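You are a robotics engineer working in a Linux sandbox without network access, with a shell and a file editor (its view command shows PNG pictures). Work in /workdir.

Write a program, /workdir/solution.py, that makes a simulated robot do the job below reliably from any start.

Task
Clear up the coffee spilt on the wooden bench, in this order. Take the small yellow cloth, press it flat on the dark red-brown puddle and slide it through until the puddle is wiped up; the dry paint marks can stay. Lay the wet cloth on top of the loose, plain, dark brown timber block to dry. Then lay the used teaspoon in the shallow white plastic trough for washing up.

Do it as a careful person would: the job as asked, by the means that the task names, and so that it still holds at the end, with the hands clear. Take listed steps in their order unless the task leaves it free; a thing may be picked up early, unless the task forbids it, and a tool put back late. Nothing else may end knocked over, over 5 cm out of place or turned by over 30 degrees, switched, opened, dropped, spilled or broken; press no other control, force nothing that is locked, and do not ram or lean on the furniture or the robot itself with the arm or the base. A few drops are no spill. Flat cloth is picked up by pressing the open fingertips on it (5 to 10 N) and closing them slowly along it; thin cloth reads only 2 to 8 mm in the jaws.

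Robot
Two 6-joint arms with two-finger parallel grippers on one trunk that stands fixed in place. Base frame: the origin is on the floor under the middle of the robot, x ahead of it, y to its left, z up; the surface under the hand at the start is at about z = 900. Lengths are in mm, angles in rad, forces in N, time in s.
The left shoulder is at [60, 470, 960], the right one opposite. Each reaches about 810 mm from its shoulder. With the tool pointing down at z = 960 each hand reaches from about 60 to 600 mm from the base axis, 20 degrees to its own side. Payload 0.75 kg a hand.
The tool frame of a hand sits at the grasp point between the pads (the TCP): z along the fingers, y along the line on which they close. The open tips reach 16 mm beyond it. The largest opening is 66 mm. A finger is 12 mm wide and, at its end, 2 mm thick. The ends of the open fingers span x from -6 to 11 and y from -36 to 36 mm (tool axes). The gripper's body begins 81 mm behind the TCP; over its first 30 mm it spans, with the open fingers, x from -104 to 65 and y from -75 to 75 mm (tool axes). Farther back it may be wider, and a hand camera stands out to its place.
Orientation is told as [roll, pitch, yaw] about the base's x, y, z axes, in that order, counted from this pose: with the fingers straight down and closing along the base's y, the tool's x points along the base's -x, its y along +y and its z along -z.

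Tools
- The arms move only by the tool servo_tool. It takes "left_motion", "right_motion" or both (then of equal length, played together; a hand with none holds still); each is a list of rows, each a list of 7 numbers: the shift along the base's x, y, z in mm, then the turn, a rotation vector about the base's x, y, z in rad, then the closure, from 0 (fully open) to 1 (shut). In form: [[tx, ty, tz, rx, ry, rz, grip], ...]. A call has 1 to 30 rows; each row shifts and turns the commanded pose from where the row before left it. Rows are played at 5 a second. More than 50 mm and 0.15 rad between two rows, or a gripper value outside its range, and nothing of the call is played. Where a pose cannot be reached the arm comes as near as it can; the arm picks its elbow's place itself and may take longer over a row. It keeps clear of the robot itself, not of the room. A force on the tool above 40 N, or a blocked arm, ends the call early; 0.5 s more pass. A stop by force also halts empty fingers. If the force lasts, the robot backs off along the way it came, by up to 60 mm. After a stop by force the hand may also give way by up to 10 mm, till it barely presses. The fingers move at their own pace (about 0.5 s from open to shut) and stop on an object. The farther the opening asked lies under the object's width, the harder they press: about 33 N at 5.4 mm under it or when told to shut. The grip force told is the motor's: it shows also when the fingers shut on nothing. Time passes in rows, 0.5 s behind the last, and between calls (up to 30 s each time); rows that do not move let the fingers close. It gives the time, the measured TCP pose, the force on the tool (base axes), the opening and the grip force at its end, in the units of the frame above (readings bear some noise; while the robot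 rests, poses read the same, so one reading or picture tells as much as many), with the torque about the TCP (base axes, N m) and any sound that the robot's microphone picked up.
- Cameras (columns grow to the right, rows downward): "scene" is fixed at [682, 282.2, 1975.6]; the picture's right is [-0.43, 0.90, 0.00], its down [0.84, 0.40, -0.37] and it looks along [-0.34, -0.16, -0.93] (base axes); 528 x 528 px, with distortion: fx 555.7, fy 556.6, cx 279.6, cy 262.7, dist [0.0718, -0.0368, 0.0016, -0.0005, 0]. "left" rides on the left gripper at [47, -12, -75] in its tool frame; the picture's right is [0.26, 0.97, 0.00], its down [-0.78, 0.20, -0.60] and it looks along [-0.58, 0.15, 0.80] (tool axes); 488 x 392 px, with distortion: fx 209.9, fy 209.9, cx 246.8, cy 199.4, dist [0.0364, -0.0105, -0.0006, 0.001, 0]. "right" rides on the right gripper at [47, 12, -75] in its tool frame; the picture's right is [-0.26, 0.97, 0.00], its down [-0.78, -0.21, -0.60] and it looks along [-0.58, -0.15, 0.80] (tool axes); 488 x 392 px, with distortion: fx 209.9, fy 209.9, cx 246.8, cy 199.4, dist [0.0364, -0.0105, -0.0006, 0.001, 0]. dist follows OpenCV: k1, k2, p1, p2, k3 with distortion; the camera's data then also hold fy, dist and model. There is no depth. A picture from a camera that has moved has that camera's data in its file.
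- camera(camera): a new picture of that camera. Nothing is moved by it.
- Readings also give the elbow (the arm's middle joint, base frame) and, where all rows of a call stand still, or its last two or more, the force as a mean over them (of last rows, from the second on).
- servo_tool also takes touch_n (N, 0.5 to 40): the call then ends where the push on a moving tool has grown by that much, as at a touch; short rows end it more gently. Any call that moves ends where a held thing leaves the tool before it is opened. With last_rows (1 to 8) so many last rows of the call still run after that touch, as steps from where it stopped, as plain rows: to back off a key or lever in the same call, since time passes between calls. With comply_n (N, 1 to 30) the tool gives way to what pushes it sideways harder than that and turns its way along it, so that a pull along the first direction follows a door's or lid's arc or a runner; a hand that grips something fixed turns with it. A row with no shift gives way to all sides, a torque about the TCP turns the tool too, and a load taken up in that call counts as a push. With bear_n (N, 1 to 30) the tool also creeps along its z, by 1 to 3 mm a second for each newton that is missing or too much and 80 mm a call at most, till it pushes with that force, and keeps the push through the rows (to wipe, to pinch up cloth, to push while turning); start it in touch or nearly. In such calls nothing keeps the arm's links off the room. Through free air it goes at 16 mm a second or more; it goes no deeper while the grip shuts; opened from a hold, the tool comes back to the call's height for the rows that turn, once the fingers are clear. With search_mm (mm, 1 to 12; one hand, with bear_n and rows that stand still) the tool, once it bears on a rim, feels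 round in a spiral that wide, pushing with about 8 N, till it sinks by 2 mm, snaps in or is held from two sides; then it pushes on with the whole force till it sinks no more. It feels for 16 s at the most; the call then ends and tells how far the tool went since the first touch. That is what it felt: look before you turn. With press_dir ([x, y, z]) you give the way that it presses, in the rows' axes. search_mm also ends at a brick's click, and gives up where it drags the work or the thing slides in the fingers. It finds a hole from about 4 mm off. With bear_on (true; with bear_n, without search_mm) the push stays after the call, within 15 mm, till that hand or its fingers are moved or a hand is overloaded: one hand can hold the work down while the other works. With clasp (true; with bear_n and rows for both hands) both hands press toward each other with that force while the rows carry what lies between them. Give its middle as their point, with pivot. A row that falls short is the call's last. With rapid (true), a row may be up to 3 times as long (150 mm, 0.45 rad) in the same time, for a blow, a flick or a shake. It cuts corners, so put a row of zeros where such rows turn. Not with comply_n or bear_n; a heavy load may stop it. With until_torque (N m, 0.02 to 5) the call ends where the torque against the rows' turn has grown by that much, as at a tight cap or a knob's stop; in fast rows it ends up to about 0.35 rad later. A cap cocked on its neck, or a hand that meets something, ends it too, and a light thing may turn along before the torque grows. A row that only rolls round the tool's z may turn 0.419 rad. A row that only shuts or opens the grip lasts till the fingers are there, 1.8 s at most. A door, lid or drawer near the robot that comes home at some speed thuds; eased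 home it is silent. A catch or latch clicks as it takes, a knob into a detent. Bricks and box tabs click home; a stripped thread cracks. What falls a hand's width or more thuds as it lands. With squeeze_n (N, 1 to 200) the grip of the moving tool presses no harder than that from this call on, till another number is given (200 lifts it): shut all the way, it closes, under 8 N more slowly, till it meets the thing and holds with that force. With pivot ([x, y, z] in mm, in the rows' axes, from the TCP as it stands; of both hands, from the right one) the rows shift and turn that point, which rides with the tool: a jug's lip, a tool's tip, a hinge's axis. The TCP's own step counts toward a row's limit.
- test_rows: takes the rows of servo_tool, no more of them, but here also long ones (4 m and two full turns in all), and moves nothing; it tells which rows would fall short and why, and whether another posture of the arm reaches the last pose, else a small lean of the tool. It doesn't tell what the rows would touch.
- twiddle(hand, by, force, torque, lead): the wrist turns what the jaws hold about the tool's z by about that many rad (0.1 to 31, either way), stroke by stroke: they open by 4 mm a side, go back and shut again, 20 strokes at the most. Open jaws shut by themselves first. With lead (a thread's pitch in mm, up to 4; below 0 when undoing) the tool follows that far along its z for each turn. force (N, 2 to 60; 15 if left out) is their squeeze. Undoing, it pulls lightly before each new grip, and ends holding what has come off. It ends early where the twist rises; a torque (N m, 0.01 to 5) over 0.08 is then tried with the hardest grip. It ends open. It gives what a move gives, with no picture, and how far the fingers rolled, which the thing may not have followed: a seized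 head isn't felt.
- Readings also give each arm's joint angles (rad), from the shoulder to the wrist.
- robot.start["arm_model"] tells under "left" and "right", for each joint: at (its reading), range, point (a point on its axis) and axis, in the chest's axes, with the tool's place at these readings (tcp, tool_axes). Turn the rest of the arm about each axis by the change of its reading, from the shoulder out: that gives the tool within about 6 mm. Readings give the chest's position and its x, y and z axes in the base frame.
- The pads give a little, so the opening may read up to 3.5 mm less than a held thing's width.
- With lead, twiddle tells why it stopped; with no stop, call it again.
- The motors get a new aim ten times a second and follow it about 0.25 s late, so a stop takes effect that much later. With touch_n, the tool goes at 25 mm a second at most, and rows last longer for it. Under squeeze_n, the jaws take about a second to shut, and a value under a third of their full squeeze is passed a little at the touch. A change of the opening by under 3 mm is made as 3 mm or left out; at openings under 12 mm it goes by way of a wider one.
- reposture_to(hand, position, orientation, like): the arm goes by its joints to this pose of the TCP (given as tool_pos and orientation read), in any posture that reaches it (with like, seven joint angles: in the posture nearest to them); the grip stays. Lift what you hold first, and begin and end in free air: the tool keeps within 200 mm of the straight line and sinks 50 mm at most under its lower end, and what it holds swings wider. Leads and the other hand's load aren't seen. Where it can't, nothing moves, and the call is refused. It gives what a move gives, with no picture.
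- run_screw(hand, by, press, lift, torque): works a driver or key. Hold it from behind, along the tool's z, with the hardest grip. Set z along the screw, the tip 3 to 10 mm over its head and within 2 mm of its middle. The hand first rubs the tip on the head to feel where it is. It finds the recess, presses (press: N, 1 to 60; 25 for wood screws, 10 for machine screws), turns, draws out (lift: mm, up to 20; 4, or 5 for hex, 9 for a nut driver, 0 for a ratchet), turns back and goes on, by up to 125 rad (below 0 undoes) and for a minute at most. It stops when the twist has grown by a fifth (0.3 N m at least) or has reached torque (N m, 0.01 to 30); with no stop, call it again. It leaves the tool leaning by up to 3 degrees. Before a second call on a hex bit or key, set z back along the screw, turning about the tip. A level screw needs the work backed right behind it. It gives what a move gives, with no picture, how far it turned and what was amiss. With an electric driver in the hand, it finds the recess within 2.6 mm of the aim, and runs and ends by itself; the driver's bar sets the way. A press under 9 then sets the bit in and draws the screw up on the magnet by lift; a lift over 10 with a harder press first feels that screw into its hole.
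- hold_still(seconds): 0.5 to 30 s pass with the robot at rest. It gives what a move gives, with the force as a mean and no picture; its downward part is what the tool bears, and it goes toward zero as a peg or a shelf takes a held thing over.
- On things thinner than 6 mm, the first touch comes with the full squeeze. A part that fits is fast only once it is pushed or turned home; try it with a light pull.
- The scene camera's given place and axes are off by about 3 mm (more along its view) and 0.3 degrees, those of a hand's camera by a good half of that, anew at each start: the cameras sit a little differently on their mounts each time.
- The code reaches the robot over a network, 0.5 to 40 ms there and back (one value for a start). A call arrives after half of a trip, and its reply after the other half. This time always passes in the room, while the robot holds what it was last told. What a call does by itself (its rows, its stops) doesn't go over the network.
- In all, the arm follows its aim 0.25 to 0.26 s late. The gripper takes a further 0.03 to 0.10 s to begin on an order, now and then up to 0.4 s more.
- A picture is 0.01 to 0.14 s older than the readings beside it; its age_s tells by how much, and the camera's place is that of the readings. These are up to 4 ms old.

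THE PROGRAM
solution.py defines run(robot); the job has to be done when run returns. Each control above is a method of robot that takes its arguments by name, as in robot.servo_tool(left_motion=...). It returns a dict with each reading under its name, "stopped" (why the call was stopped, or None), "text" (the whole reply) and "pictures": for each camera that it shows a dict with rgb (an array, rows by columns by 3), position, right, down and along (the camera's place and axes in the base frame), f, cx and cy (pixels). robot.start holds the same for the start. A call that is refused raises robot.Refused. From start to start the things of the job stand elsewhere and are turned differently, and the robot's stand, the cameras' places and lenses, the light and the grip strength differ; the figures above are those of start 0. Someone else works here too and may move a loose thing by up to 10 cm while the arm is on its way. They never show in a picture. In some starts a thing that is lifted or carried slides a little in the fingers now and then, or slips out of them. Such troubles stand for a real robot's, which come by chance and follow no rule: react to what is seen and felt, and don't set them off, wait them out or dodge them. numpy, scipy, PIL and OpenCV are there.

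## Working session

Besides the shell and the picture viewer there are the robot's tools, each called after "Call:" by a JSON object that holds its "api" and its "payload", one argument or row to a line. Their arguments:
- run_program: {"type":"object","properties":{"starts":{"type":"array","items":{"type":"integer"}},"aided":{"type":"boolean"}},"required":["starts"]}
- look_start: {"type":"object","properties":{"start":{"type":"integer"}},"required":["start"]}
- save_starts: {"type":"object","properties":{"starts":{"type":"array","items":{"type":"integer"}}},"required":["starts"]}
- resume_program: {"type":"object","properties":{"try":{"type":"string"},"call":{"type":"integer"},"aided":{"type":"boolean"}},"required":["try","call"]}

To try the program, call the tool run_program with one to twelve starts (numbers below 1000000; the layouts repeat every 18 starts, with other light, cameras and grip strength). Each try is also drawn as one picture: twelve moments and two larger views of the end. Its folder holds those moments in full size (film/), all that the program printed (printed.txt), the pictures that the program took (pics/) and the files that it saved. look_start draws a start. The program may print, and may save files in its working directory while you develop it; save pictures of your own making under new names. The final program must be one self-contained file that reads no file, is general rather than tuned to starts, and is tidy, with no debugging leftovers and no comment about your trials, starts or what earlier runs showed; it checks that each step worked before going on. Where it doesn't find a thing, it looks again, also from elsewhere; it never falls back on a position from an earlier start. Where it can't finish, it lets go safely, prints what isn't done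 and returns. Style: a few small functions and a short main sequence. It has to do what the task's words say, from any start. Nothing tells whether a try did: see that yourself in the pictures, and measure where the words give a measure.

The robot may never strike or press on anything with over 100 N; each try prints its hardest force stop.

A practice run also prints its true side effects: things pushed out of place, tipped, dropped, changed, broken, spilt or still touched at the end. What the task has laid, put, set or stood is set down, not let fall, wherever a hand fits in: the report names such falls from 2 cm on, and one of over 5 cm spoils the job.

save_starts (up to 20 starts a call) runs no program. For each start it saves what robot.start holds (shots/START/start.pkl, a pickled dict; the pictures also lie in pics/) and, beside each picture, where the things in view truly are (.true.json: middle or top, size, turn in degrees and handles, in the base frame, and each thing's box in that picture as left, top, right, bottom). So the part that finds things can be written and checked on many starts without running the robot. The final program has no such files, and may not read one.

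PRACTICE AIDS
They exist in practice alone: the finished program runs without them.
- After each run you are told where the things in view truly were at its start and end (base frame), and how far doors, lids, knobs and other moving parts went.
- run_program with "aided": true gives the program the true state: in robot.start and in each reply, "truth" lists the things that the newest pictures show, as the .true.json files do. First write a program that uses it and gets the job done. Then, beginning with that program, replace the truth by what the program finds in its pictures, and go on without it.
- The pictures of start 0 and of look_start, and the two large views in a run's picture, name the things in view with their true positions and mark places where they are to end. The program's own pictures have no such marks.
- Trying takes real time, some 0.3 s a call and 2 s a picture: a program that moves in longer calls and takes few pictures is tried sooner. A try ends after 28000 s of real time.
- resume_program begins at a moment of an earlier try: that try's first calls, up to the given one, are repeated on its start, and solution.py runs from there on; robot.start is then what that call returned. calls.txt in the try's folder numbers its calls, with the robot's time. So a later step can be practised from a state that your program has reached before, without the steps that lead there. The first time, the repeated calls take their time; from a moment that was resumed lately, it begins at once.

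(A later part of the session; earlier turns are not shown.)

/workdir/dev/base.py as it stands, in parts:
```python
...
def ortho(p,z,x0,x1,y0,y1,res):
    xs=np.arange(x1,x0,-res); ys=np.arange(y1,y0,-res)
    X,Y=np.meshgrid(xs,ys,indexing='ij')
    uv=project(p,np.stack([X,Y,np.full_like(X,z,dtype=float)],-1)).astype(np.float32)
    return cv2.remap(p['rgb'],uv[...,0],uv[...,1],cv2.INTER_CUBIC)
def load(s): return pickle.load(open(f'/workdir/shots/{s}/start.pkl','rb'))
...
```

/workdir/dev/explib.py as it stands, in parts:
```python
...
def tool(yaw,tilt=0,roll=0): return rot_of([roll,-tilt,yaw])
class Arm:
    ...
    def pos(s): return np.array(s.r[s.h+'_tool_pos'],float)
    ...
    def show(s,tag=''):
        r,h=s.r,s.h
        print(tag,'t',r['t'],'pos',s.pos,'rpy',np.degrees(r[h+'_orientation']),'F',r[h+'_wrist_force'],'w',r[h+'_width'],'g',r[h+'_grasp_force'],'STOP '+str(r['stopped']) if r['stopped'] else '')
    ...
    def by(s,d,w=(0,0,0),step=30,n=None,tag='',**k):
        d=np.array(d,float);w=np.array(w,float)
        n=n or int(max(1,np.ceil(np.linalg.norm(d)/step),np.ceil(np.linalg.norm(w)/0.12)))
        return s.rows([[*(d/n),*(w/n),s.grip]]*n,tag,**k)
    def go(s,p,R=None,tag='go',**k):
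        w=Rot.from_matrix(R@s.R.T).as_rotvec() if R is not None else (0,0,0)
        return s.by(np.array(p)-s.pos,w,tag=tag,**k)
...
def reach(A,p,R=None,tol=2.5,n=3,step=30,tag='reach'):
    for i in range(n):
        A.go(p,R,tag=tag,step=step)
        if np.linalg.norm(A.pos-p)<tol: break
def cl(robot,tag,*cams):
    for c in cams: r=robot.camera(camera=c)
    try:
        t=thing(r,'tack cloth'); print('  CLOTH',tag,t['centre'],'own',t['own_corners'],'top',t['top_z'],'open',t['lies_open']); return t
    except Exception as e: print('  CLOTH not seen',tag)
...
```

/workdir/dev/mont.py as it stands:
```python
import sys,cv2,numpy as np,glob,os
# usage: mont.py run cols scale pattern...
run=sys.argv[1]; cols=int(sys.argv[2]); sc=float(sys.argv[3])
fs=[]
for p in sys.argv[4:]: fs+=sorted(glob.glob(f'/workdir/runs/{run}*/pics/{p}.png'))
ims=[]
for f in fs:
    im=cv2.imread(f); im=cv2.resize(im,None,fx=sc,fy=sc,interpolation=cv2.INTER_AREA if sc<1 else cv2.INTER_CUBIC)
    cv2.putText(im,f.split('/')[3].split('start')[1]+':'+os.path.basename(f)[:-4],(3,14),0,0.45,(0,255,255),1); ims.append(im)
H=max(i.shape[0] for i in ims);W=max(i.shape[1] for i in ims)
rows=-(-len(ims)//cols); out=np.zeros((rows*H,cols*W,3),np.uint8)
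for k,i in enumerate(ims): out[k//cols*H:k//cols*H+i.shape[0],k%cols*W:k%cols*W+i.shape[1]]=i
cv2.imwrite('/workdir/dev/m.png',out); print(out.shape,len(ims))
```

Call:
{"api": "run_program", "payload": {
  "starts": [0,5,6,7],
  "aided": true
}}

```text
start 0: the program ran to its end; ended at 24 s after 19 calls; force stops 0; side effects: tack cloth is still touched; tack cloth was laid on the spill, not wiped over it; picture: runs/003_start0/film.png
truly, at the start (base frame, mm): tack cloth middle [721.0, 122.0, 902.0], its own corners [[766.0, 164.0, 901.0], [762.0, 166.0, 902.0], [762.0, 163.0, 903.0], [765.0, 162.0, 904.0]], 28% lying open; dark timber offcut middle [308.0, 440.0, 922.0], turned 139.0 degrees; teaspoon middle [291.0, -9.0, 907.0], turned -64.0 degrees; paste trough top [324.0, -263.0, 904.0], turned -45.0 degrees; paste trough middle [324.0, -263.0, 925.0], turned -45.0 degrees; green cordless driver chuck middle [540.0, -25.0, 932.0], turned to 0.0 degrees (shut 0.0, open 360.0); green cordless driver middle [604.0, -128.0, 932.0], turned 90.0 degrees; green cordless driver trigger middle [595.0, -120.0, 932.0], slid to -0.0 (shut 0.0, open 9.0)
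truly, at the end (base frame, mm): tack cloth middle [433.0, 139.0, 1017.0], its own corners [[418.0, 170.0, 985.0], [419.0, 172.0, 995.0], [430.0, 172.0, 998.0], [434.0, 170.0, 998.0]], 12% lying open; dark timber offcut middle [308.0, 440.0, 922.0], turned 139.0 degrees; teaspoon middle [291.0, -9.0, 907.0], turned -64.0 degrees; paste trough top [324.0, -263.0, 904.0], turned -45.0 degrees; green cordless driver chuck middle [540.0, -25.0, 932.0], turned to 0.0 degrees (shut 0.0, open 360.0); paste trough middle [324.0, -263.0, 925.0], turned -45.0 degrees; green cordless driver trigger middle [595.0, -120.0, 932.0], slid to -0.0 (shut 0.0, open 9.0); green cordless driver middle [604.0, -128.0, 932.0], turned 90.0 degrees; battery release latch middle [724.0, -74.0, 932.0], turned to -0.0 degrees (shut 0.0, open 13.0); tool battery middle [726.0, -135.0, 932.0], turned 90.0 degrees
truly, parts that move: green cordless driver chuck turns from 0 (shut) to 360 (open) degrees: 0 at the start, 0 to 0 on the way, 0 at the end; green cordless driver trigger slides from 0 (shut) to 9 (open) mm: -0 at the start, -0 to -0 on the way, -0 at the end; second brass screw slides from 0 (shut) to 25 (open) mm: 0 at the start, 0 to 0 on the way, 0 at the end; left brass screw slides from 0 (shut) to 25 (open) mm: 0 at the start, 0 to 0 on the way, 0 at the end; third brass screw slides from 0 (shut) to 25 (open) mm: 0 at the start, 0 to 0 on the way, 0 at the end; rusty screw slides from 0 (shut) to 25 (open) mm: 25 at the start, 25 to 25 on the way, 25 at the end; battery release latch turns from 0 (shut) to 13 (open) degrees: -0 at the start, -0 to -0 on the way, -0 at the end
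go t 3.1 pos [ 649.9  172.8 1001.8] rpy [ -1.2 -43.  -39.6] F [-20.2, 8.1, -3.7] w 66.0 g 0.1 
reach t 4.3 pos [693.1 154.  942.9] rpy [ -0.2 -44.2 -39.9] F [-27.9, 12.2, -2.4] w 66.0 g 0.1 
reach t 5.0 pos [692.2 150.1 942.8] rpy [  0.2 -44.4 -40.5] F [4.9, -1.8, 4.6] w 66.0 g 0.0 
  CLOTH above [721.0, 122.0, 902.0] own [[766.0, 164.0, 901.0], [762.0, 166.0, 902.0], [762.0, 163.0, 903.0], [765.0, 162.0, 904.0]] top 907.0 open 0.28
down t 6.6 pos [692.2 149.4 916.2] rpy [  0.3 -44.6 -40.3] F [4.3, -1.4, 5.9] w 66.0 g 0.1 
bear t 9.1 pos [694.  147.9 914.9] rpy [  0.  -45.7 -39.7] F [10.2, -2.6, 10.9] w 66.0 g 0.0 
  CLOTH pressed [722.0, 121.0, 902.0] own [[766.0, 164.0, 901.0], [762.0, 166.0, 902.0], [762.0, 163.0, 903.0], [764.0, 162.0, 904.0]] top 907.0 open 0.27
jaws t 15.7 pos [692.  140.  914.4] rpy [  0.5 -46.7 -40.8] F [3.4, -2.7, 12.8] w 3.5 g 33.2 
  CLOTH shut [718.0, 116.0, 909.0] own [[740.0, 157.0, 901.0], [733.0, 157.0, 902.0], [733.0, 155.0, 903.0], [737.0, 153.0, 904.0]] top 929.0 open 0.18
 t 17.6 pos [689.9 146.1 930.9] rpy [ -0.1 -43.7 -40.3] F [-21.1, 8.2, -4.0] w 3.5 g 33.9 
reach t 19.7 pos [ 660.4  162.2 1014.4] rpy [ -0.5 -42.6 -40. ] F [28.6, -14.1, 3.6] w 3.5 g 33.0 
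reach t 20.7 pos [ 654.7  164.9 1026.4] rpy [ -0.7 -42.2 -39.9] F [17.4, -7.1, -1.7] w 3.5 g 32.7 
  CLOTH lift [680.0, 143.0, 1011.0] own [[687.0, 152.0, 967.0], [682.0, 155.0, 973.0], [691.0, 161.0, 981.0], [695.0, 161.0, 985.0]] top 1041.0 open 0.13
reach t 23.6 pos [ 422.1  151.8 1064.1] rpy [  0.8  -0.3 -40.7] F [3.6, -1.7, -6.8] w 3.5 g 33.2 
reach t 24.4 pos [ 419.7  151.2 1053.5] rpy [  0.3  -0.2 -40. ] F [20.5, -17.9, 7.6] w 3.5 g 32.8 
  CLOTH carried [433.0, 139.0, 1017.0] own [[418.0, 170.0, 985.0], [419.0, 172.0, 995.0], [430.0, 172.0, 998.0], [434.0, 170.0, 998.0]] top 1072.0 open 0.12

start 5: the program ran to its end; ended at 35 s after 19 calls; force stops 0; side effects: tack cloth is still touched; tack cloth was laid on the spill, not wiped over it; picture: runs/003_start5/film.png
truly, at the start (base frame, mm): tack cloth middle [721.0, 122.0, 902.0], its own corners [[766.0, 164.0, 901.0], [762.0, 166.0, 902.0], [762.0, 163.0, 903.0], [765.0, 162.0, 904.0]], 28% lying open; dark timber offcut middle [451.0, 357.0, 922.0], turned 149.0 degrees; teaspoon middle [388.0, -11.0, 907.0], turned 171.0 degrees; paste trough top [359.0, -217.0, 904.0], turned 18.0 degrees; paste trough middle [359.0, -217.0, 925.0], turned 18.0 degrees; green cordless driver chuck middle [540.0, -25.0, 932.0], turned to 0.0 degrees (shut 0.0, open 360.0); green cordless driver middle [604.0, -128.0, 932.0], turned 90.0 degrees; green cordless driver trigger middle [595.0, -120.0, 932.0], slid to -0.0 (shut 0.0, open 9.0)
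truly, at the end (base frame, mm): tack cloth middle [422.0, 152.0, 1019.0], its own corners [[429.0, 196.0, 1015.0], [426.0, 190.0, 1022.0], [429.0, 187.0, 1020.0], [433.0, 182.0, 1018.0]], 12% lying open; dark timber offcut middle [451.0, 357.0, 922.0], turned 149.0 degrees; teaspoon middle [388.0, -11.0, 907.0], turned 171.0 degrees; paste trough top [359.0, -217.0, 904.0], turned 18.0 degrees; green cordless driver chuck middle [540.0, -25.0, 932.0], turned to 0.0 degrees (shut 0.0, open 360.0); paste trough middle [359.0, -217.0, 925.0], turned 18.0 degrees; green cordless driver trigger middle [595.0, -120.0, 932.0], slid to -0.0 (shut 0.0, open 9.0); green cordless driver middle [604.0, -128.0, 932.0], turned 90.0 degrees; battery release latch middle [724.0, -74.0, 932.0], turned to -0.0 degrees (shut 0.0, open 13.0); tool battery middle [726.0, -135.0, 932.0], turned 90.0 degrees
truly, parts that move: green cordless driver chuck turns from 0 (shut) to 360 (open) degrees: 0 at the start, 0 to 0 on the way, 0 at the end; green cordless driver trigger slides from 0 (shut) to 9 (open) mm: -0 at the start, -0 to -0 on the way, -0 at the end; second brass screw slides from 0 (shut) to 25 (open) mm: 0 at the start, 0 to 0 on the way, 0 at the end; left brass screw slides from 0 (shut) to 25 (open) mm: 0 at the start, 0 to 0 on the way, 0 at the end; third brass screw slides from 0 (shut) to 25 (open) mm: 0 at the start, 0 to 0 on the way, 0 at the end; rusty screw slides from 0 (shut) to 25 (open) mm: 25 at the start, 25 to 25 on the way, 25 at the end; battery release latch turns from 0 (shut) to 13 (open) degrees: -0 at the start, -0 to -0 on the way, -0 at the end
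go t 3.1 pos [ 661.2  162.  1001.6] rpy [ -1.2 -42.9 -39.9] F [-23.8, 9.4, -5.2] w 66.0 g 0.0 
reach t 4.3 pos [702.7 143.2 942.1] rpy [  0.  -44.4 -39.9] F [-27.8, 12.0, -3.7] w 66.0 g 0.1 
reach t 5.0 pos [702.1 140.2 942.7] rpy [ -0.1 -44.5 -39.8] F [-27.5, 12.3, -3.0] w 66.0 g 0.0 
  CLOTH above [721.0, 122.0, 902.0] own [[766.0, 164.0, 901.0], [762.0, 166.0, 902.0], [762.0, 163.0, 903.0], [765.0, 162.0, 904.0]] top 907.0 open 0.28
down t 6.7 pos [702.7 139.5 919.9] rpy [ -0.5 -45.1 -39.3] F [-21.7, 9.8, 1.6] w 66.0 g 0.0 
bear t 9.2 pos [703.9 138.9 919.4] rpy [ -0.4 -45.7 -39.2] F [18.7, -7.1, 13.0] w 66.0 g 0.0 
  CLOTH pressed [723.0, 119.0, 902.0] own [[768.0, 162.0, 901.0], [764.0, 164.0, 902.0], [764.0, 161.0, 903.0], [767.0, 159.0, 904.0]] top 907.0 open 0.27
jaws t 26.0 pos [703.8 133.7 919.9] rpy [  0.  -47.3 -39.8] F [4.7, -2.6, 12.1] w 3.9 g 28.9 
  CLOTH shut [726.0, 120.0, 907.0] own [[746.0, 160.0, 901.0], [735.0, 158.0, 901.0], [737.0, 157.0, 902.0], [739.0, 153.0, 904.0]] top 931.0 open 0.18
 t 27.9 pos [700.5 137.4 943.8] rpy [  0.1 -44.2 -40.3] F [-27.6, 10.9, -2.0] w 3.7 g 28.8 
reach t 29.8 pos [ 669.8  154.4 1005.6] rpy [ -0.5 -42.6 -39.9] F [28.8, -13.0, 1.9] w 3.7 g 29.3 
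reach t 30.7 pos [ 665.1  157.2 1027. ] rpy [ -0.6 -42.  -39.7] F [-0.4, 0.2, -7.0] w 3.7 g 29.0 
  CLOTH lift [686.0, 145.0, 1005.0] own [[698.0, 183.0, 985.0], [692.0, 179.0, 992.0], [695.0, 176.0, 994.0], [698.0, 172.0, 996.0]] top 1035.0 open 0.16
reach t 34.0 pos [ 422.   149.1 1070.9] rpy [  0.6  -1.2 -40.6] F [11.7, -10.3, 2.2] w 3.7 g 28.7 
reach t 34.9 pos [ 417.5  150.9 1049.8] rpy [  0.2   0.3 -40. ] F [19.1, -17.6, 8.9] w 3.7 g 29.0 
  CLOTH carried [422.0, 152.0, 1019.0] own [[429.0, 196.0, 1015.0], [426.0, 190.0, 1022.0], [429.0, 187.0, 1020.0], [433.0, 182.0, 1018.0]] top 1064.0 open 0.12

start 6: the program ran to its end; ended at 20 s after 16 calls; force stops 0; side effects: tack cloth was laid on the spill, not wiped over it; picture: runs/003_start6/film.png
truly, at the start (base frame, mm): tack cloth middle [721.0, 121.0, 902.0], its own corners [[766.0, 164.0, 901.0], [762.0, 165.0, 902.0], [762.0, 163.0, 903.0], [765.0, 161.0, 904.0]], 28% lying open; dark timber offcut middle [480.0, 447.0, 922.0], turned 53.0 degrees; teaspoon middle [255.0, 1.0, 907.0], turned -70.0 degrees; paste trough top [310.0, -192.0, 904.0], turned 180.0 degrees; paste trough middle [310.0, -192.0, 925.0], turned 180.0 degrees; green cordless driver chuck middle [540.0, -26.0, 932.0], turned to 0.0 degrees (shut 0.0, open 360.0); green cordless driver middle [604.0, -128.0, 932.0], turned 90.0 degrees; green cordless driver trigger middle [595.0, -120.0, 932.0], slid to -0.0 (shut 0.0, open 9.0)
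truly, at the end (base frame, mm): tack cloth middle [584.0, 207.0, 902.0], its own corners [[604.0, 265.0, 901.0], [600.0, 265.0, 902.0], [599.0, 263.0, 903.0], [601.0, 264.0, 905.0]], 28% lying open; dark timber offcut middle [480.0, 447.0, 922.0], turned 53.0 degrees; teaspoon middle [255.0, 1.0, 907.0], turned -70.0 degrees; paste trough top [310.0, -192.0, 904.0], turned 180.0 degrees; paste trough middle [310.0, -192.0, 925.0], turned 180.0 degrees; green cordless driver chuck middle [540.0, -26.0, 932.0], turned to 0.0 degrees (shut 0.0, open 360.0); green cordless driver middle [604.0, -128.0, 932.0], turned 90.0 degrees; green cordless driver trigger middle [595.0, -120.0, 932.0], slid to -0.0 (shut 0.0, open 9.0); cordless heat gun middle [579.0, 730.0, 932.0], turned 90.0 degrees; cordless heat gun trigger middle [570.0, 690.0, 932.0], slid to -0.0 (shut 0.0, open 9.0); filled door panel middle [840.0, 435.0, 909.0], turned -90.0 degrees; left brass screw middle [870.0, 200.0, 956.0], slid to 0.0 (shut 0.0, open 25.0); tool battery middle [702.0, 675.0, 932.0], turned 90.0 degrees; second brass screw middle [870.0, 150.0, 956.0], slid to 0.0 (shut 0.0, open 25.0)
truly, parts that move: green cordless driver chuck turns from 0 (shut) to 360 (open) degrees: 0 at the start, 0 to 0 on the way, 0 at the end; green cordless driver trigger slides from 0 (shut) to 9 (open) mm: -0 at the start, -0 to -0 on the way, -0 at the end; second brass screw slides from 0 (shut) to 25 (open) mm: 0 at the start, 0 to 0 on the way, 0 at the end; left brass screw slides from 0 (shut) to 25 (open) mm: 0 at the start, 0 to 0 on the way, 0 at the end; third brass screw slides from 0 (shut) to 25 (open) mm: 0 at the start, 0 to 0 on the way, 0 at the end; rusty screw slides from 0 (shut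) to 25 (open) mm: 25 at the start, 25 to 25 on the way, 25 at the end; battery release latch turns from 0 (shut) to 13 (open) degrees: -0 at the start, -0 to -0 on the way, -0 at the end; cordless heat gun trigger slides from 0 (shut) to 9 (open) mm: -0 at the start, -0 to -0 on the way, -0 at the end
go t 3.4 pos [667.  147.4 997.8] rpy [ -0.7 -45.7 -27.5] F [-27.4, 12.9, -4.1] w 66.0 g 0.1 
reach t 4.5 pos [708.9 126.5 942.4] rpy [ -0.7 -47.4 -27.5] F [-33.7, 17.2, -4.2] w 66.0 g 0.0 
  CLOTH above [721.0, 121.0, 902.0] own [[766.0, 164.0, 901.0], [762.0, 165.0, 902.0], [762.0, 163.0, 903.0], [765.0, 161.0, 904.0]] top 907.0 open 0.28
down t 6.1 pos [712.  126.3 923.2] rpy [  0.5 -48.9 -28.7] F [26.9, -15.2, 11.1] w 65.8 g 0.0 
bear t 8.6 pos [712.4 126.1 923.1] rpy [  0.6 -49.3 -28.9] F [22.4, -12.2, 11.3] w 65.8 g 0.0 
  CLOTH pressed [723.0, 121.0, 902.0] own [[769.0, 162.0, 901.0], [765.0, 164.0, 903.0], [765.0, 161.0, 904.0], [767.0, 160.0, 905.0]] top 907.0 open 0.27
drag t 10.8 pos [661.6 152.6 922.8] rpy [  1.4 -49.4 -29.9] F [22.6, -12.8, 8.9] w 66.0 g 0.0 
  CLOTH drag [688.0, 148.0, 902.0] own [[718.0, 201.0, 901.0], [713.0, 201.0, 903.0], [711.0, 199.0, 908.0], [708.0, 199.0, 913.0]] top 913.0 open 0.27
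drag t 13.0 pos [610.  179.6 922.9] rpy [  1.5 -49.8 -30.1] F [18.2, -10.0, 8.5] w 66.0 g 0.1 
  CLOTH drag [641.0, 176.0, 903.0] own [[665.0, 232.0, 901.0], [660.0, 232.0, 903.0], [659.0, 229.0, 907.0], [653.0, 228.0, 917.0]] top 917.0 open 0.27
drag t 15.2 pos [557.9 206.9 922.6] rpy [  1.6 -50.2 -30.3] F [17.7, -9.8, 10.5] w 66.0 g 0.1 
  CLOTH drag [591.0, 203.0, 903.0] own [[613.0, 260.0, 901.0], [608.0, 260.0, 903.0], [607.0, 258.0, 907.0], [600.0, 255.0, 918.0]] top 918.0 open 0.27
 t 17.4 pos [548.5 212.9 945.8] rpy [  0.  -45.5 -28.2] F [-0.6, 1.4, -10.1] w 66.0 g 0.1 
 t 18.3 pos [ 551.8  210.9 1005. ] rpy [ -0.1 -45.7 -28.2] F [-1.1, 0.6, -9.1] w 66.0 g 0.0 
 t 19.9 pos [ 455.4  308.3 1023.2] rpy [ -0.2 -47.2 -28. ] F [14.4, -6.2, -0.6] w 66.0 g 0.1 
  CLOTH left [584.0, 207.0, 902.0] own [[604.0, 265.0, 901.0], [600.0, 265.0, 902.0], [599.0, 263.0, 903.0], [601.0, 264.0, 905.0]] top 908.0 open 0.28

start 7: the program ran to its end; ended at 21 s after 18 calls; force stops 0; side effects: tack cloth was laid on the spill, not wiped over it; picture: runs/003_start7/film.png
truly, at the start (base frame, mm): tack cloth middle [721.0, 122.0, 902.0], its own corners [[766.0, 164.0, 901.0], [762.0, 166.0, 902.0], [762.0, 163.0, 903.0], [765.0, 162.0, 904.0]], 28% lying open; dark timber offcut middle [498.0, 428.0, 922.0], turned 33.0 degrees; teaspoon middle [399.0, -35.0, 907.0], turned 49.0 degrees; paste trough top [344.0, -253.0, 904.0], turned -135.0 degrees; paste trough middle [344.0, -253.0, 925.0], turned -135.0 degrees; green cordless driver chuck middle [540.0, -25.0, 932.0], turned to 0.0 degrees (shut 0.0, open 360.0); green cordless driver middle [604.0, -128.0, 932.0], turned 90.0 degrees; green cordless driver trigger middle [595.0, -120.0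, 932.0], slid to -0.0 (shut 0.0, open 9.0)
truly, at the end (base frame, mm): tack cloth middle [561.0, 205.0, 902.0], its own corners [[608.0, 245.0, 901.0], [604.0, 247.0, 902.0], [604.0, 244.0, 903.0], [606.0, 243.0, 904.0]], 28% lying open; dark timber offcut middle [498.0, 428.0, 922.0], turned 33.0 degrees; teaspoon middle [399.0, -35.0, 907.0], turned 49.0 degrees; paste trough top [344.0, -253.0, 904.0], turned -135.0 degrees; paste trough middle [344.0, -253.0, 925.0], turned -135.0 degrees; green cordless driver chuck middle [540.0, -25.0, 932.0], turned to 0.0 degrees (shut 0.0, open 360.0); green cordless driver middle [604.0, -128.0, 932.0], turned 90.0 degrees; green cordless driver trigger middle [595.0, -120.0, 932.0], slid to -0.0 (shut 0.0, open 9.0); cordless heat gun middle [579.0, 730.0, 932.0], turned 90.0 degrees; filled door panel middle [840.0, 435.0, 909.0], turned -90.0 degrees; left brass screw middle [870.0, 200.0, 956.0], slid to 0.0 (shut 0.0, open 25.0)
truly, parts that move: green cordless driver chuck turns from 0 (shut) to 360 (open) degrees: 0 at the start, 0 to 0 on the way, 0 at the end; green cordless driver trigger slides from 0 (shut) to 9 (open) mm: -0 at the start, -0 to -0 on the way, -0 at the end; second brass screw slides from 0 (shut) to 25 (open) mm: 0 at the start, 0 to 0 on the way, 0 at the end; third brass screw slides from 0 (shut) to 25 (open) mm: 0 at the start, 0 to 0 on the way, 0 at the end; left brass screw slides from 0 (shut) to 25 (open) mm: 0 at the start, 0 to 0 on the way, 0 at the end; battery release latch turns from 0 (shut) to 13 (open) degrees: -0 at the start, -0 to -0 on the way, -0 at the end
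go t 3.0 pos [ 666.4  148.8 1001.3] rpy [ -0.8 -46.1 -27.3] F [-21.3, 10.9, -3.9] w 20.0 g 0.1 
reach t 4.1 pos [709.8 128.1 943.6] rpy [  0.1 -47.3 -28. ] F [-27.1, 15.3, -3.5] w 20.0 g 0.1 
reach t 4.9 pos [708.3 128.9 932.9] rpy [  0.1 -46.6 -28.1] F [14.9, -9.0, 3.0] w 20.0 g 0.0 
reach t 5.7 pos [707.4 129.6 932.3] rpy [ -0.2 -46.1 -27.7] F [9.2, -4.4, -0.7] w 20.0 g 0.1 
  CLOTH above [721.0, 122.0, 902.0] own [[766.0, 164.0, 901.0], [762.0, 166.0, 902.0], [762.0, 163.0, 903.0], [765.0, 162.0, 904.0]] top 907.0 open 0.28
down t 7.2 pos [708.7 130.1 915.7] rpy [ -0.4 -47.6 -27.1] F [24.6, -11.9, 5.4] w 19.9 g 0.2 
bear t 9.8 pos [709.8 129.5 915.4] rpy [ -0.4 -48.6 -27.1] F [23.2, -11.8, 9.4] w 19.9 g 0.0 
  CLOTH pressed [723.0, 120.0, 902.0] own [[768.0, 163.0, 901.0], [764.0, 165.0, 902.0], [764.0, 162.0, 903.0], [767.0, 160.0, 904.0]] top 907.0 open 0.27
drag t 11.9 pos [659.2 156.  915.6] rpy [ -0.7 -49.2 -26.8] F [18.8, -9.2, 8.6] w 19.9 g 0.0 
  CLOTH drag [673.0, 145.0, 902.0] own [[719.0, 187.0, 901.0], [715.0, 189.0, 902.0], [715.0, 186.0, 903.0], [717.0, 185.0, 904.0]] top 907.0 open 0.28
drag t 14.1 pos [607.8 183.1 915.4] rpy [ -0.5 -49.6 -27.1] F [16.2, -7.7, 9.0] w 19.9 g 0.1 
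  CLOTH drag [622.0, 172.0, 902.0] own [[668.0, 213.0, 901.0], [664.0, 215.0, 902.0], [663.0, 213.0, 903.0], [666.0, 212.0, 904.0]] top 907.0 open 0.28
drag t 16.3 pos [556.  210.3 915.4] rpy [ -0.5 -49.9 -27.2] F [14.3, -5.7, 8.6] w 19.9 g 0.0 
  CLOTH drag [570.0, 199.0, 902.0] own [[616.0, 240.0, 901.0], [612.0, 242.0, 902.0], [612.0, 240.0, 903.0], [614.0, 239.0, 904.0]] top 907.0 open 0.28
 t 18.5 pos [547.6 215.1 940.5] rpy [ -0.2 -45.7 -27.6] F [-0.6, -0.8, -9.9] w 20.0 g 0.1 
 t 19.4 pos [550.4 214.1 999.9] rpy [ -0.1 -45.8 -27.6] F [1.3, 0.6, -8.5] w 20.0 g 0.1 
 t 20.9 pos [ 452.9  310.9 1016.1] rpy [ -0.2 -47.1 -27.8] F [12.2, -5.7, -0.8] w 20.0 g 0.0 
  CLOTH left [561.0, 205.0, 902.0] own [[608.0, 245.0, 901.0], [604.0, 247.0, 902.0], [604.0, 244.0, 903.0], [606.0, 243.0, 904.0]] top 907.0 open 0.28
```

```bash
cd /workdir; ls runs; ls runs/003_start0/pics runs/003_start5/pics | grep png | tr '\n' ' '; python3 dev/mont.py '003_start[05]' 4 0.75 '00[5-9]_left' '01*_left' '02*_left' '01*_right' '02*_right'
```

```text
002_start0
003_start0
003_start5
003_start6
003_start7
000_left.png 000_right.png 000_scene.png 005_left.png 008_left.png 011_left.png 016_left.png 017_scene.png 020_left.png 021_right.png 022_scene.png 000_left.png 000_right.png 000_scene.png 004_left.png 008_left.png 011_left.png 015_left.png 016_scene.png 019_left.png 020_right.png 021_scene.png (882, 1464, 3) 11
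```

View /workdir/dev/m.png

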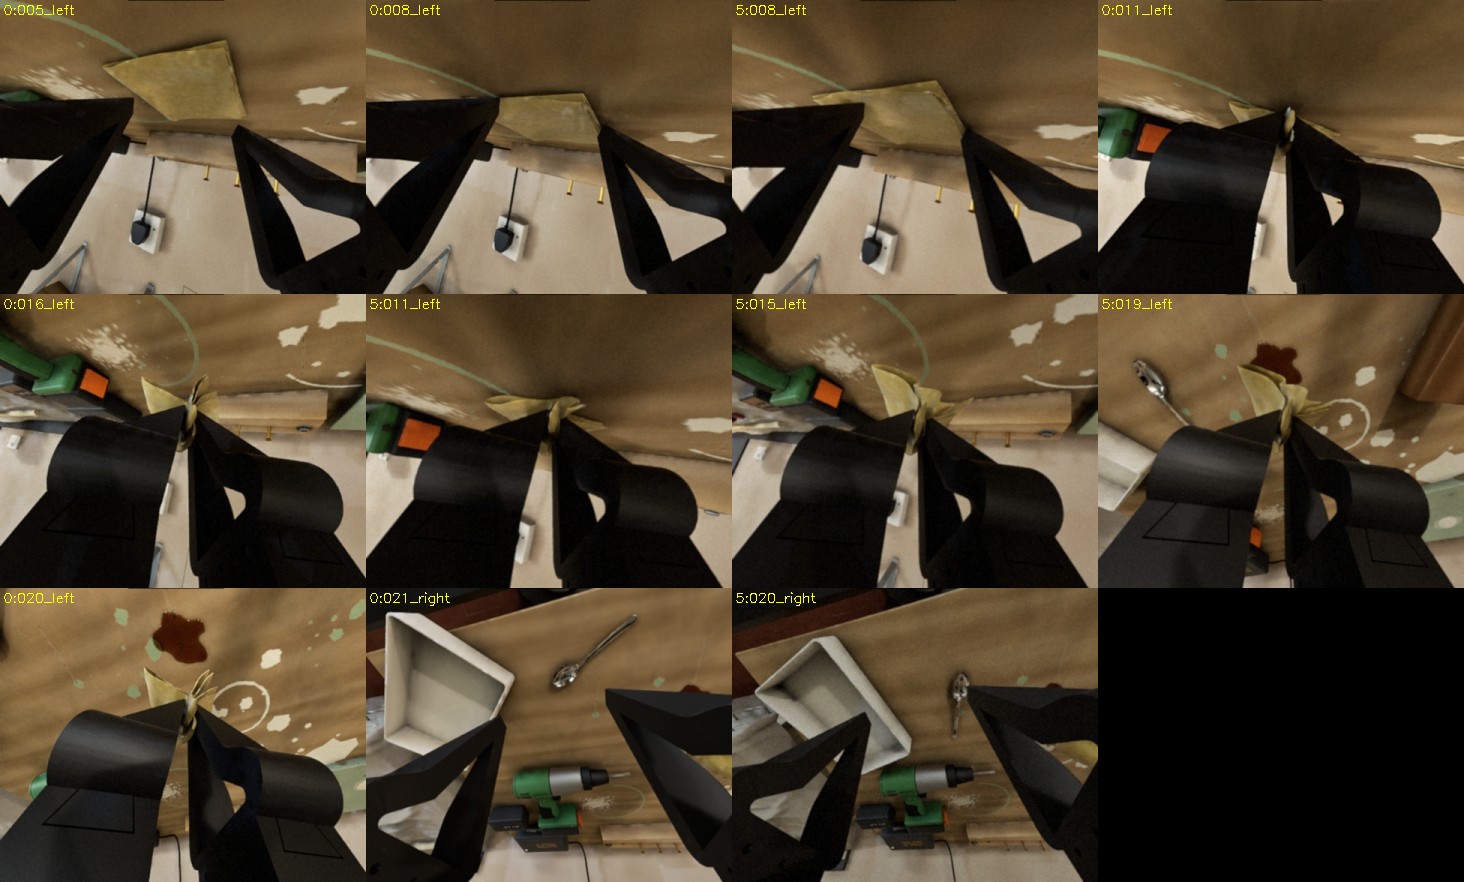

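```bash
cd /workdir; cat >> dev/explib.py <<'EOF'
import builtins
def print(*a,**k):
    with open('log.txt','a') as f: builtins.print(*a,file=f)
EOF
cat > dev/e3.py <<'EOF'
def run(robot):
    L=Arm(robot,'left'); Z=np.array([0,0,1.]); L.show()
    P=np.array([400,148,900.])
    if L.grip==1:
        R=tool(np.radians(-40))
        reach(L,P+[70,0,100],R,tol=5); reach(L,P+[60,0,40],R,tol=5,step=12)
        L.by([0,0,-25],step=6); L.by([0,0,0],n=8,bear_n=6); cl(robot,'pressed','left','scene')
        L.by([-120,0,0],n=15,bear_n=6); cl(robot,'stroke','left','scene')
        L.by([0,0,50],step=10); reach(L,P+[-20,0,160],R,tol=10); cl(robot,'up','left','scene')
    else:
        R=tool(np.radians(-30),0)
        reach(L,np.array([561,205,960.]),R,tol=4)
        L.by([0,0,-42],step=6); L.by([0,0,0],n=8,bear_n=6); cl(robot,'pressed','left','scene')
        L.by(np.array([490,148,L.pos[2]])-L.pos,n=10,bear_n=6); cl(robot,'drag','left')
        L.by([-90,0,0],n=12,bear_n=6); cl(robot,'stroke','left','scene')
        L.by([-80,0,0],n=10,bear_n=6); cl(robot,'stroke','left','scene')
        L.by([0,0,50],step=10); reach(L,P+[-20,0,160],R,tol=10); cl(robot,'up','left','scene')
EOF
cat dev/explib.py dev/e3.py > solution.py
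```

```text
(no output)
```

Call:
{"api": "resume_program", "payload": {
  "try": "003_start5",
  "call": 16,
  "aided": true
}}

```text
start 5: the program ran to its end; ended at 51 s after 17 calls; force stops 0; side effects: tack cloth is still touched; picture: runs/004_start5/film.png
truly, at the start (base frame, mm): tack cloth middle [721.0, 122.0, 902.0], its own corners [[766.0, 164.0, 901.0], [762.0, 166.0, 902.0], [762.0, 163.0, 903.0], [765.0, 162.0, 904.0]], 28% lying open; dark timber offcut middle [451.0, 357.0, 922.0], turned 149.0 degrees; teaspoon middle [388.0, -11.0, 907.0], turned 171.0 degrees; paste trough top [359.0, -217.0, 904.0], turned 18.0 degrees; paste trough middle [359.0, -217.0, 925.0], turned 18.0 degrees; green cordless driver chuck middle [540.0, -25.0, 932.0], turned to 0.0 degrees (shut 0.0, open 360.0); green cordless driver middle [604.0, -128.0, 932.0], turned 90.0 degrees; green cordless driver trigger middle [595.0, -120.0, 932.0], slid to -0.0 (shut 0.0, open 9.0)
truly, at the end (base frame, mm): tack cloth middle [386.0, 150.0, 1031.0], its own corners [[397.0, 198.0, 1021.0], [387.0, 185.0, 1035.0], [391.0, 180.0, 1031.0], [398.0, 177.0, 1032.0]], 12% lying open; dark timber offcut middle [451.0, 357.0, 922.0], turned 149.0 degrees; teaspoon middle [388.0, -11.0, 907.0], turned 171.0 degrees; paste trough top [359.0, -217.0, 904.0], turned 18.0 degrees; paste trough middle [359.0, -217.0, 925.0], turned 18.0 degrees; green cordless driver chuck middle [540.0, -25.0, 932.0], turned to 0.0 degrees (shut 0.0, open 360.0); green cordless driver middle [604.0, -128.0, 932.0], turned 90.0 degrees; green cordless driver trigger middle [595.0, -120.0, 932.0], slid to -0.0 (shut 0.0, open 9.0); battery release latch middle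 [724.0, -74.0, 932.0], turned to -0.0 degrees (shut 0.0, open 13.0)
truly, parts that move: green cordless driver chuck turns from 0 (shut) to 360 (open) degrees: 0 at the start, 0 to 0 on the way, 0 at the end; green cordless driver trigger slides from 0 (shut) to 9 (open) mm: -0 at the start, -0 to -0 on the way, -0 at the end; second brass screw slides from 0 (shut) to 25 (open) mm: 0 at the start, 0 to 0 on the way, 0 at the end; left brass screw slides from 0 (shut) to 25 (open) mm: 0 at the start, 0 to 0 on the way, 0 at the end; third brass screw slides from 0 (shut) to 25 (open) mm: 0 at the start, 0 to 0 on the way, 0 at the end; rusty screw slides from 0 (shut) to 25 (open) mm: 25 at the start, 25 to 25 on the way, 25 at the end; battery release latch turns from 0 (shut) to 13 (open) degrees: -0 at the start, -0 to -0 on the way, -0 at the end
```

Call:
{"api": "resume_program", "payload": {
  "try": "003_start7",
  "call": 16,
  "aided": true
}}

```text
start 7: the program ran to its end; ended at 39 s after 20 calls; force stops 0; side effects: none; picture: runs/005_start7/film.png
truly, at the start (base frame, mm): tack cloth middle [721.0, 122.0, 902.0], its own corners [[766.0, 164.0, 901.0], [762.0, 166.0, 902.0], [762.0, 163.0, 903.0], [765.0, 162.0, 904.0]], 28% lying open; dark timber offcut middle [498.0, 428.0, 922.0], turned 33.0 degrees; teaspoon middle [399.0, -35.0, 907.0], turned 49.0 degrees; paste trough top [344.0, -253.0, 904.0], turned -135.0 degrees; paste trough middle [344.0, -253.0, 925.0], turned -135.0 degrees; green cordless driver chuck middle [540.0, -25.0, 932.0], turned to 0.0 degrees (shut 0.0, open 360.0); green cordless driver middle [604.0, -128.0, 932.0], turned 90.0 degrees; green cordless driver trigger middle [595.0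, -120.0, 932.0], slid to -0.0 (shut 0.0, open 9.0)
truly, at the end (base frame, mm): tack cloth middle [358.0, 160.0, 908.0], its own corners [[402.0, 213.0, 901.0], [410.0, 198.0, 900.0], [388.0, 197.0, 901.0], [370.0, 190.0, 902.0]], 26% lying open; dark timber offcut middle [498.0, 428.0, 922.0], turned 33.0 degrees; teaspoon middle [399.0, -35.0, 907.0], turned 49.0 degrees; paste trough top [344.0, -253.0, 904.0], turned -135.0 degrees; green cordless driver chuck middle [540.0, -25.0, 932.0], turned to 0.0 degrees (shut 0.0, open 360.0); paste trough middle [344.0, -253.0, 925.0], turned -135.0 degrees; green cordless driver middle [604.0, -128.0, 932.0], turned 90.0 degrees; green cordless driver trigger middle [595.0, -120.0, 932.0], slid to -0.0 (shut 0.0, open 9.0); battery release latch middle [724.0, -74.0, 932.0], turned to -0.0 degrees (shut 0.0, open 13.0)
truly, parts that move: green cordless driver chuck turns from 0 (shut) to 360 (open) degrees: 0 at the start, 0 to 0 on the way, 0 at the end; green cordless driver trigger slides from 0 (shut) to 9 (open) mm: -0 at the start, -0 to -0 on the way, -0 at the end; second brass screw slides from 0 (shut) to 25 (open) mm: 0 at the start, 0 to 0 on the way, 0 at the end; third brass screw slides from 0 (shut) to 25 (open) mm: 0 at the start, 0 to 0 on the way, 0 at the end; left brass screw slides from 0 (shut) to 25 (open) mm: 0 at the start, 0 to 0 on the way, 0 at the end; battery release latch turns from 0 (shut) to 13 (open) degrees: -0 at the start, -0 to -0 on the way, -0 at the end
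```

```bash
cd /workdir; cat runs/004*/log.txt runs/005*/log.txt | cut -c1-170; python3 dev/mont.py '00[45]_start' 4 0.75 '0[1-9]*_left'; cat > dev/om.py <<'EOF'
import sys,glob,json,os,cv2,numpy as np
sys.path.insert(0,'/workdir/dev')
from base import *
def pic(f):
    p=json.load(open(f[:-4]+'.json')); p['rgb']=cv2.imread(f)[:,:,::-1].copy(); return p
if __name__=='__main__':
    # om.py run cols x0 x1 y0 y1 res z patterns
    run=sys.argv[1]; cols=int(sys.argv[2]); x0,x1,y0,y1,res,z=map(float,sys.argv[3:9]); ims=[]
    for pat in sys.argv[9:]:
        for f in sorted(glob.glob(f'/workdir/runs/{run}*/pics/{pat}.png')):
            im=ortho(pic(f),z,x0,x1,y0,y1,res)[:,:,::-1].copy()
            cv2.putText(im,f.split('/')[3].split('start')[1]+':'+os.path.basename(f)[:-4],(3,14),0,0.45,(0,255,255),1); ims.append(im)
    while len(ims)%cols: ims.append(ims[0]*0)
    out=np.vstack([np.hstack(ims[i:i+cols]) for i in range(0,len(ims),cols)]); cv2.imwrite('/workdir/dev/o.png',out); print(out.shape)
EOF
python3 dev/om.py '00[45]_start' 4 270 570 20 300 0.9 900 '0[1-9]*_scene'
```

```text
 t 34.9 pos [ 417.4  150.9 1049.8] rpy [  0.2   0.3 -40. ] F [17.5, -17.0, 7.4] w 3.7 g 29.1 
reach t 36.0 pos [ 462.9  151.5 1012.6] rpy [  0.   -0.9 -39.6] F [-16.5, 13.7, -5.9] w 3.7 g 29.2 
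reach t 36.7 pos [ 470.2  147.3 1000.6] rpy [ -0.2  -0.6 -40.1] F [-18.2, 13.5, -6.3] w 3.7 g 28.8 
reach t 38.5 pos [463.9 148.5 931.3] rpy [ -0.2   0.9 -40.1] F [11.7, -9.0, 4.6] w 3.7 g 28.9 
reach t 39.2 pos [460.  148.  930.4] rpy [ -0.1   0.9 -40.1] F [20.3, -14.6, 2.2] w 3.7 g 28.8 
reach t 39.9 pos [459.5 147.  938.8] rpy [  0.2   0.  -40.1] F [16.9, -13.1, 0.4] w 3.7 g 28.9 
 t 41.4 pos [459.4 147.2 924.5] rpy [  0.2  -1.  -40.1] F [16.0, -11.9, 6.1] w 3.7 g 29.4 
 t 43.5 pos [460.  146.8 920.7] rpy [  0.2  -1.9 -40.1] F [12.9, -10.0, 10.8] w 3.7 g 28.8 
  CLOTH pressed [467.0, 144.0, 908.0] own [[476.0, 187.0, 916.0], [472.0, 181.0, 913.0], [479.0, 178.0, 910.0], [484.0, 173.0, 910.0]] top 934.0 open 0.16
 t 47.1 pos [349.7 147.5 919.6] rpy [  0.6  -3.3 -39.6] F [15.6, -9.6, 11.4] w 3.7 g 28.4 
  CLOTH stroke [364.0, 149.0, 911.0] own [[372.0, 192.0, 917.0], [362.0, 184.0, 912.0], [360.0, 179.0, 915.0], [366.0, 176.0, 914.0]] top 934.0 open 0.14
 t 48.7 pos [338.9 147.8 948.6] rpy [  0.9  -0.1 -40.1] F [0.3, 1.4, -9.4] w 3.7 g 28.8 
reach t 50.0 pos [ 379.1  144.8 1071. ] rpy [ -0.3  -1.8 -39.6] F [-13.2, 12.0, -9.6] w 3.7 g 29.3 
reach t 50.7 pos [ 381.1  146.3 1063.8] rpy [ -0.2  -0.2 -40.1] F [-10.0, 8.0, -4.2] w 3.7 g 29.2 
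  CLOTH up [386.0, 150.0, 1031.0] own [[397.0, 198.0, 1021.0], [387.0, 185.0, 1035.0], [391.0, 180.0, 1031.0], [398.0, 177.0, 1032.0]] top 1078.0 open 0.12
 t 19.4 pos [550.3 214.1 999.9] rpy [ -0.1 -45.8 -27.6] F [1.3, 0.3, -9.2] w 20.0 g 0.1 
reach t 21.3 pos [561.1 205.7 981.1] rpy [ -0.1  -1.8 -29.8] F [-20.8, 11.6, -5.9] w 20.0 g 0.0 
reach t 22.1 pos [561.  204.3 965.2] rpy [  0.1  -0.5 -30.1] F [3.1, -1.3, 5.5] w 20.0 g 0.0 
reach t 22.8 pos [560.2 204.6 959.1] rpy [  0.1   0.1 -30.1] F [2.4, -1.7, 5.7] w 20.0 g 0.1 
 t 24.7 pos [560.1 203.9 918.2] rpy [ -0.2   0.1 -30.2] F [18.9, -9.9, 14.4] w 20.0 g 0.2 
 t 26.9 pos [560.1 203.9 918.3] rpy [ -0.2   0.  -30.2] F [14.5, -7.4, 12.9] w 20.0 g 0.0 
  CLOTH pressed [562.0, 204.0, 902.0] own [[608.0, 245.0, 901.0], [604.0, 247.0, 902.0], [604.0, 244.0, 903.0], [607.0, 243.0, 904.0]] top 907.0 open 0.27
 t 29.5 pos [496.2 154.3 918.6] rpy [  0.2   0.  -29.7] F [20.5, -10.7, 12.1] w 19.6 g 0.0 
  CLOTH drag [498.0, 154.0, 902.0] own [[545.0, 195.0, 901.0], [540.0, 197.0, 902.0], [540.0, 194.0, 903.0], [542.0, 192.0, 904.0]] top 907.0 open 0.27
 t 32.5 pos [407.4 151.2 918.4] rpy [  0.2  -0.5 -29.8] F [16.1, -10.1, 10.3] w 19.8 g 0.0 
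  CLOTH stroke [427.0, 155.0, 906.0] own [[498.0, 180.0, 901.0], [482.0, 187.0, 902.0], [459.0, 194.0, 903.0], [453.0, 189.0, 904.0]] top 925.0 open 0.25
 t 35.1 pos [329.7 150.  918.1] rpy [  0.1  -1.1 -29.6] F [14.7, -9.8, 11.1] w 19.6 g 0.1 
  CLOTH stroke [361.0, 160.0, 909.0] own [[399.0, 213.0, 901.0], [408.0, 198.0, 901.0], [391.0, 197.0, 901.0], [374.0, 190.0, 902.0]] top 928.0 open 0.24
 t 36.7 pos [319.5 151.4 948.9] rpy [  0.8   1.9 -30.1] F [0.7, 0.4, -9.2] w 20.0 g 0.1 
reach t 38.2 pos [ 379.3  144.3 1073.5] rpy [ -0.6  -1.7 -30.1] F [-12.5, 12.6, -9.7] w 20.0 g 0.0 
reach t 39.0 pos [ 380.9  147.4 1064.6] rpy [ -0.3  -0.6 -30. ] F [1.1, -1.1, 5.4] w 20.0 g 0.0 
  CLOTH up [358.0, 160.0, 908.0] own [[402.0, 213.0, 901.0], [410.0, 198.0, 900.0], [388.0, 197.0, 901.0], [370.0, 190.0, 902.0]] top 923.0 open 0.26
(588, 1464, 3) 8
(668, 1248, 3)
```

View /workdir/dev/o.png

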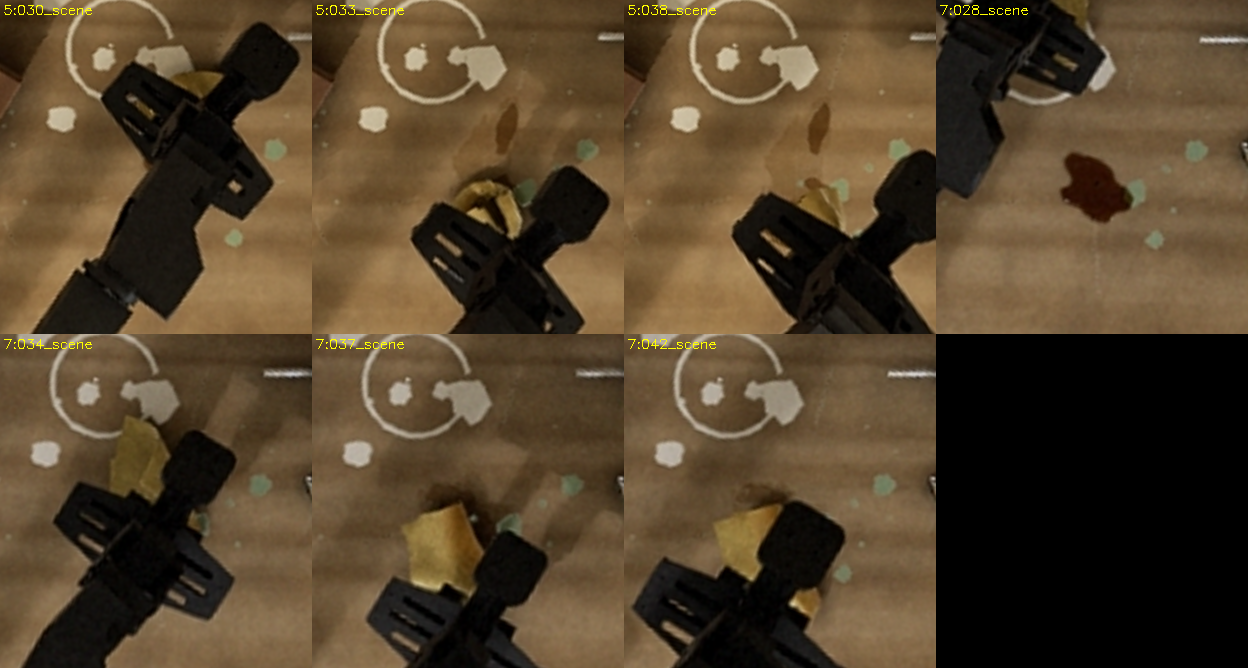

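View /workdir/dev/m.png

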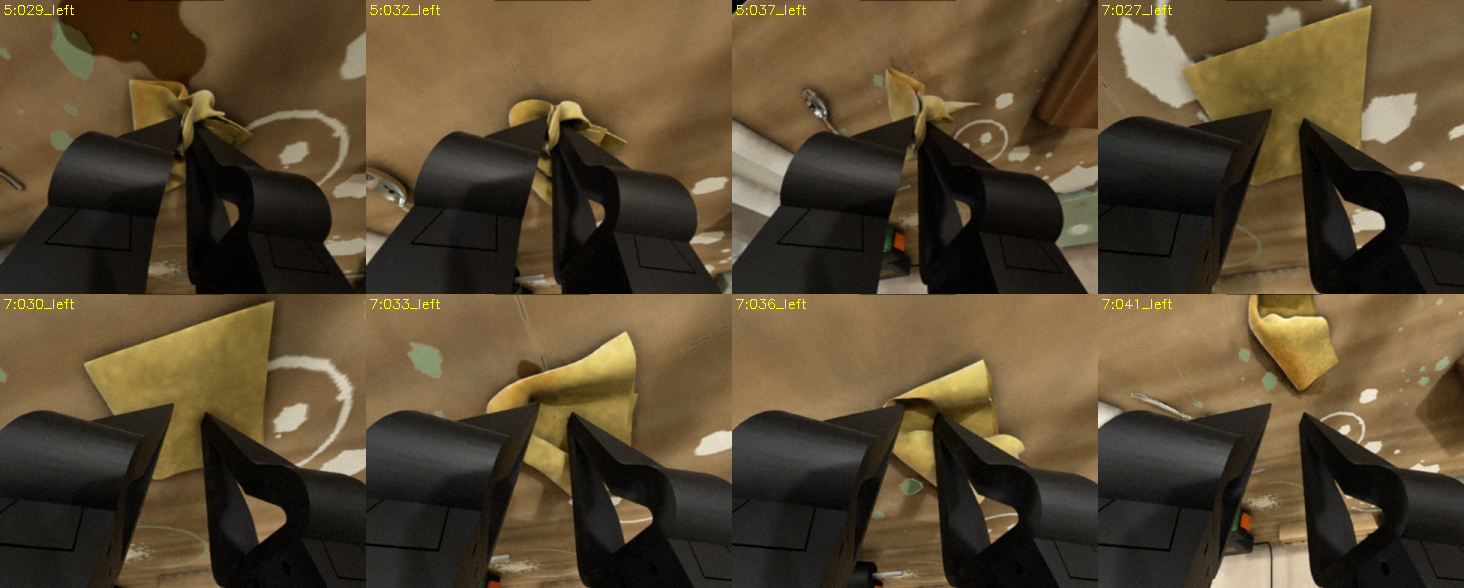

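```bash
cd /workdir; cat > dev/e4.py <<'EOF'
def run(robot):
    L=Arm(robot,'left'); Z=np.array([0,0,1.]); L.show()
    P=np.array([400,148,900.]); R=tool(np.radians(-40))
    def look():
        L.by([0,0,50],step=12); reach(L,P+[70,-40,150],R,tol=10,n=2); cl(robot,'up','left')
        reach(L,P+[100,260,190],R,tol=10,n=1); cl(robot,'park','scene')
    def down(p):
        reach(L,P+[*p,110],R,tol=5,n=2); L.go(P+[*p,35],R,step=12)
        L.by([0,0,-12],step=6); L.by([0,0,0],n=6,bear_n=6)
    look()
    down([85,0]); L.by([-150,0,0],n=15,bear_n=6); cl(robot,'stroke','left'); look()
    down([-55,-18]); L.by([130,0,0],n=13,bear_n=6); L.by([0,36,0],n=4,bear_n=6); L.by([-130,0,0],n=13,bear_n=6); look()
    down([-55,-18]); L.by([130,0,0],n=13,bear_n=6); L.by([0,36,0],n=4,bear_n=6); L.by([-130,0,0],n=13,bear_n=6); look()
    robot.hold_still(seconds=30); cl(robot,'wait','scene')
EOF
cat dev/explib.py dev/e4.py > solution.py
```

```text
(no output)
```

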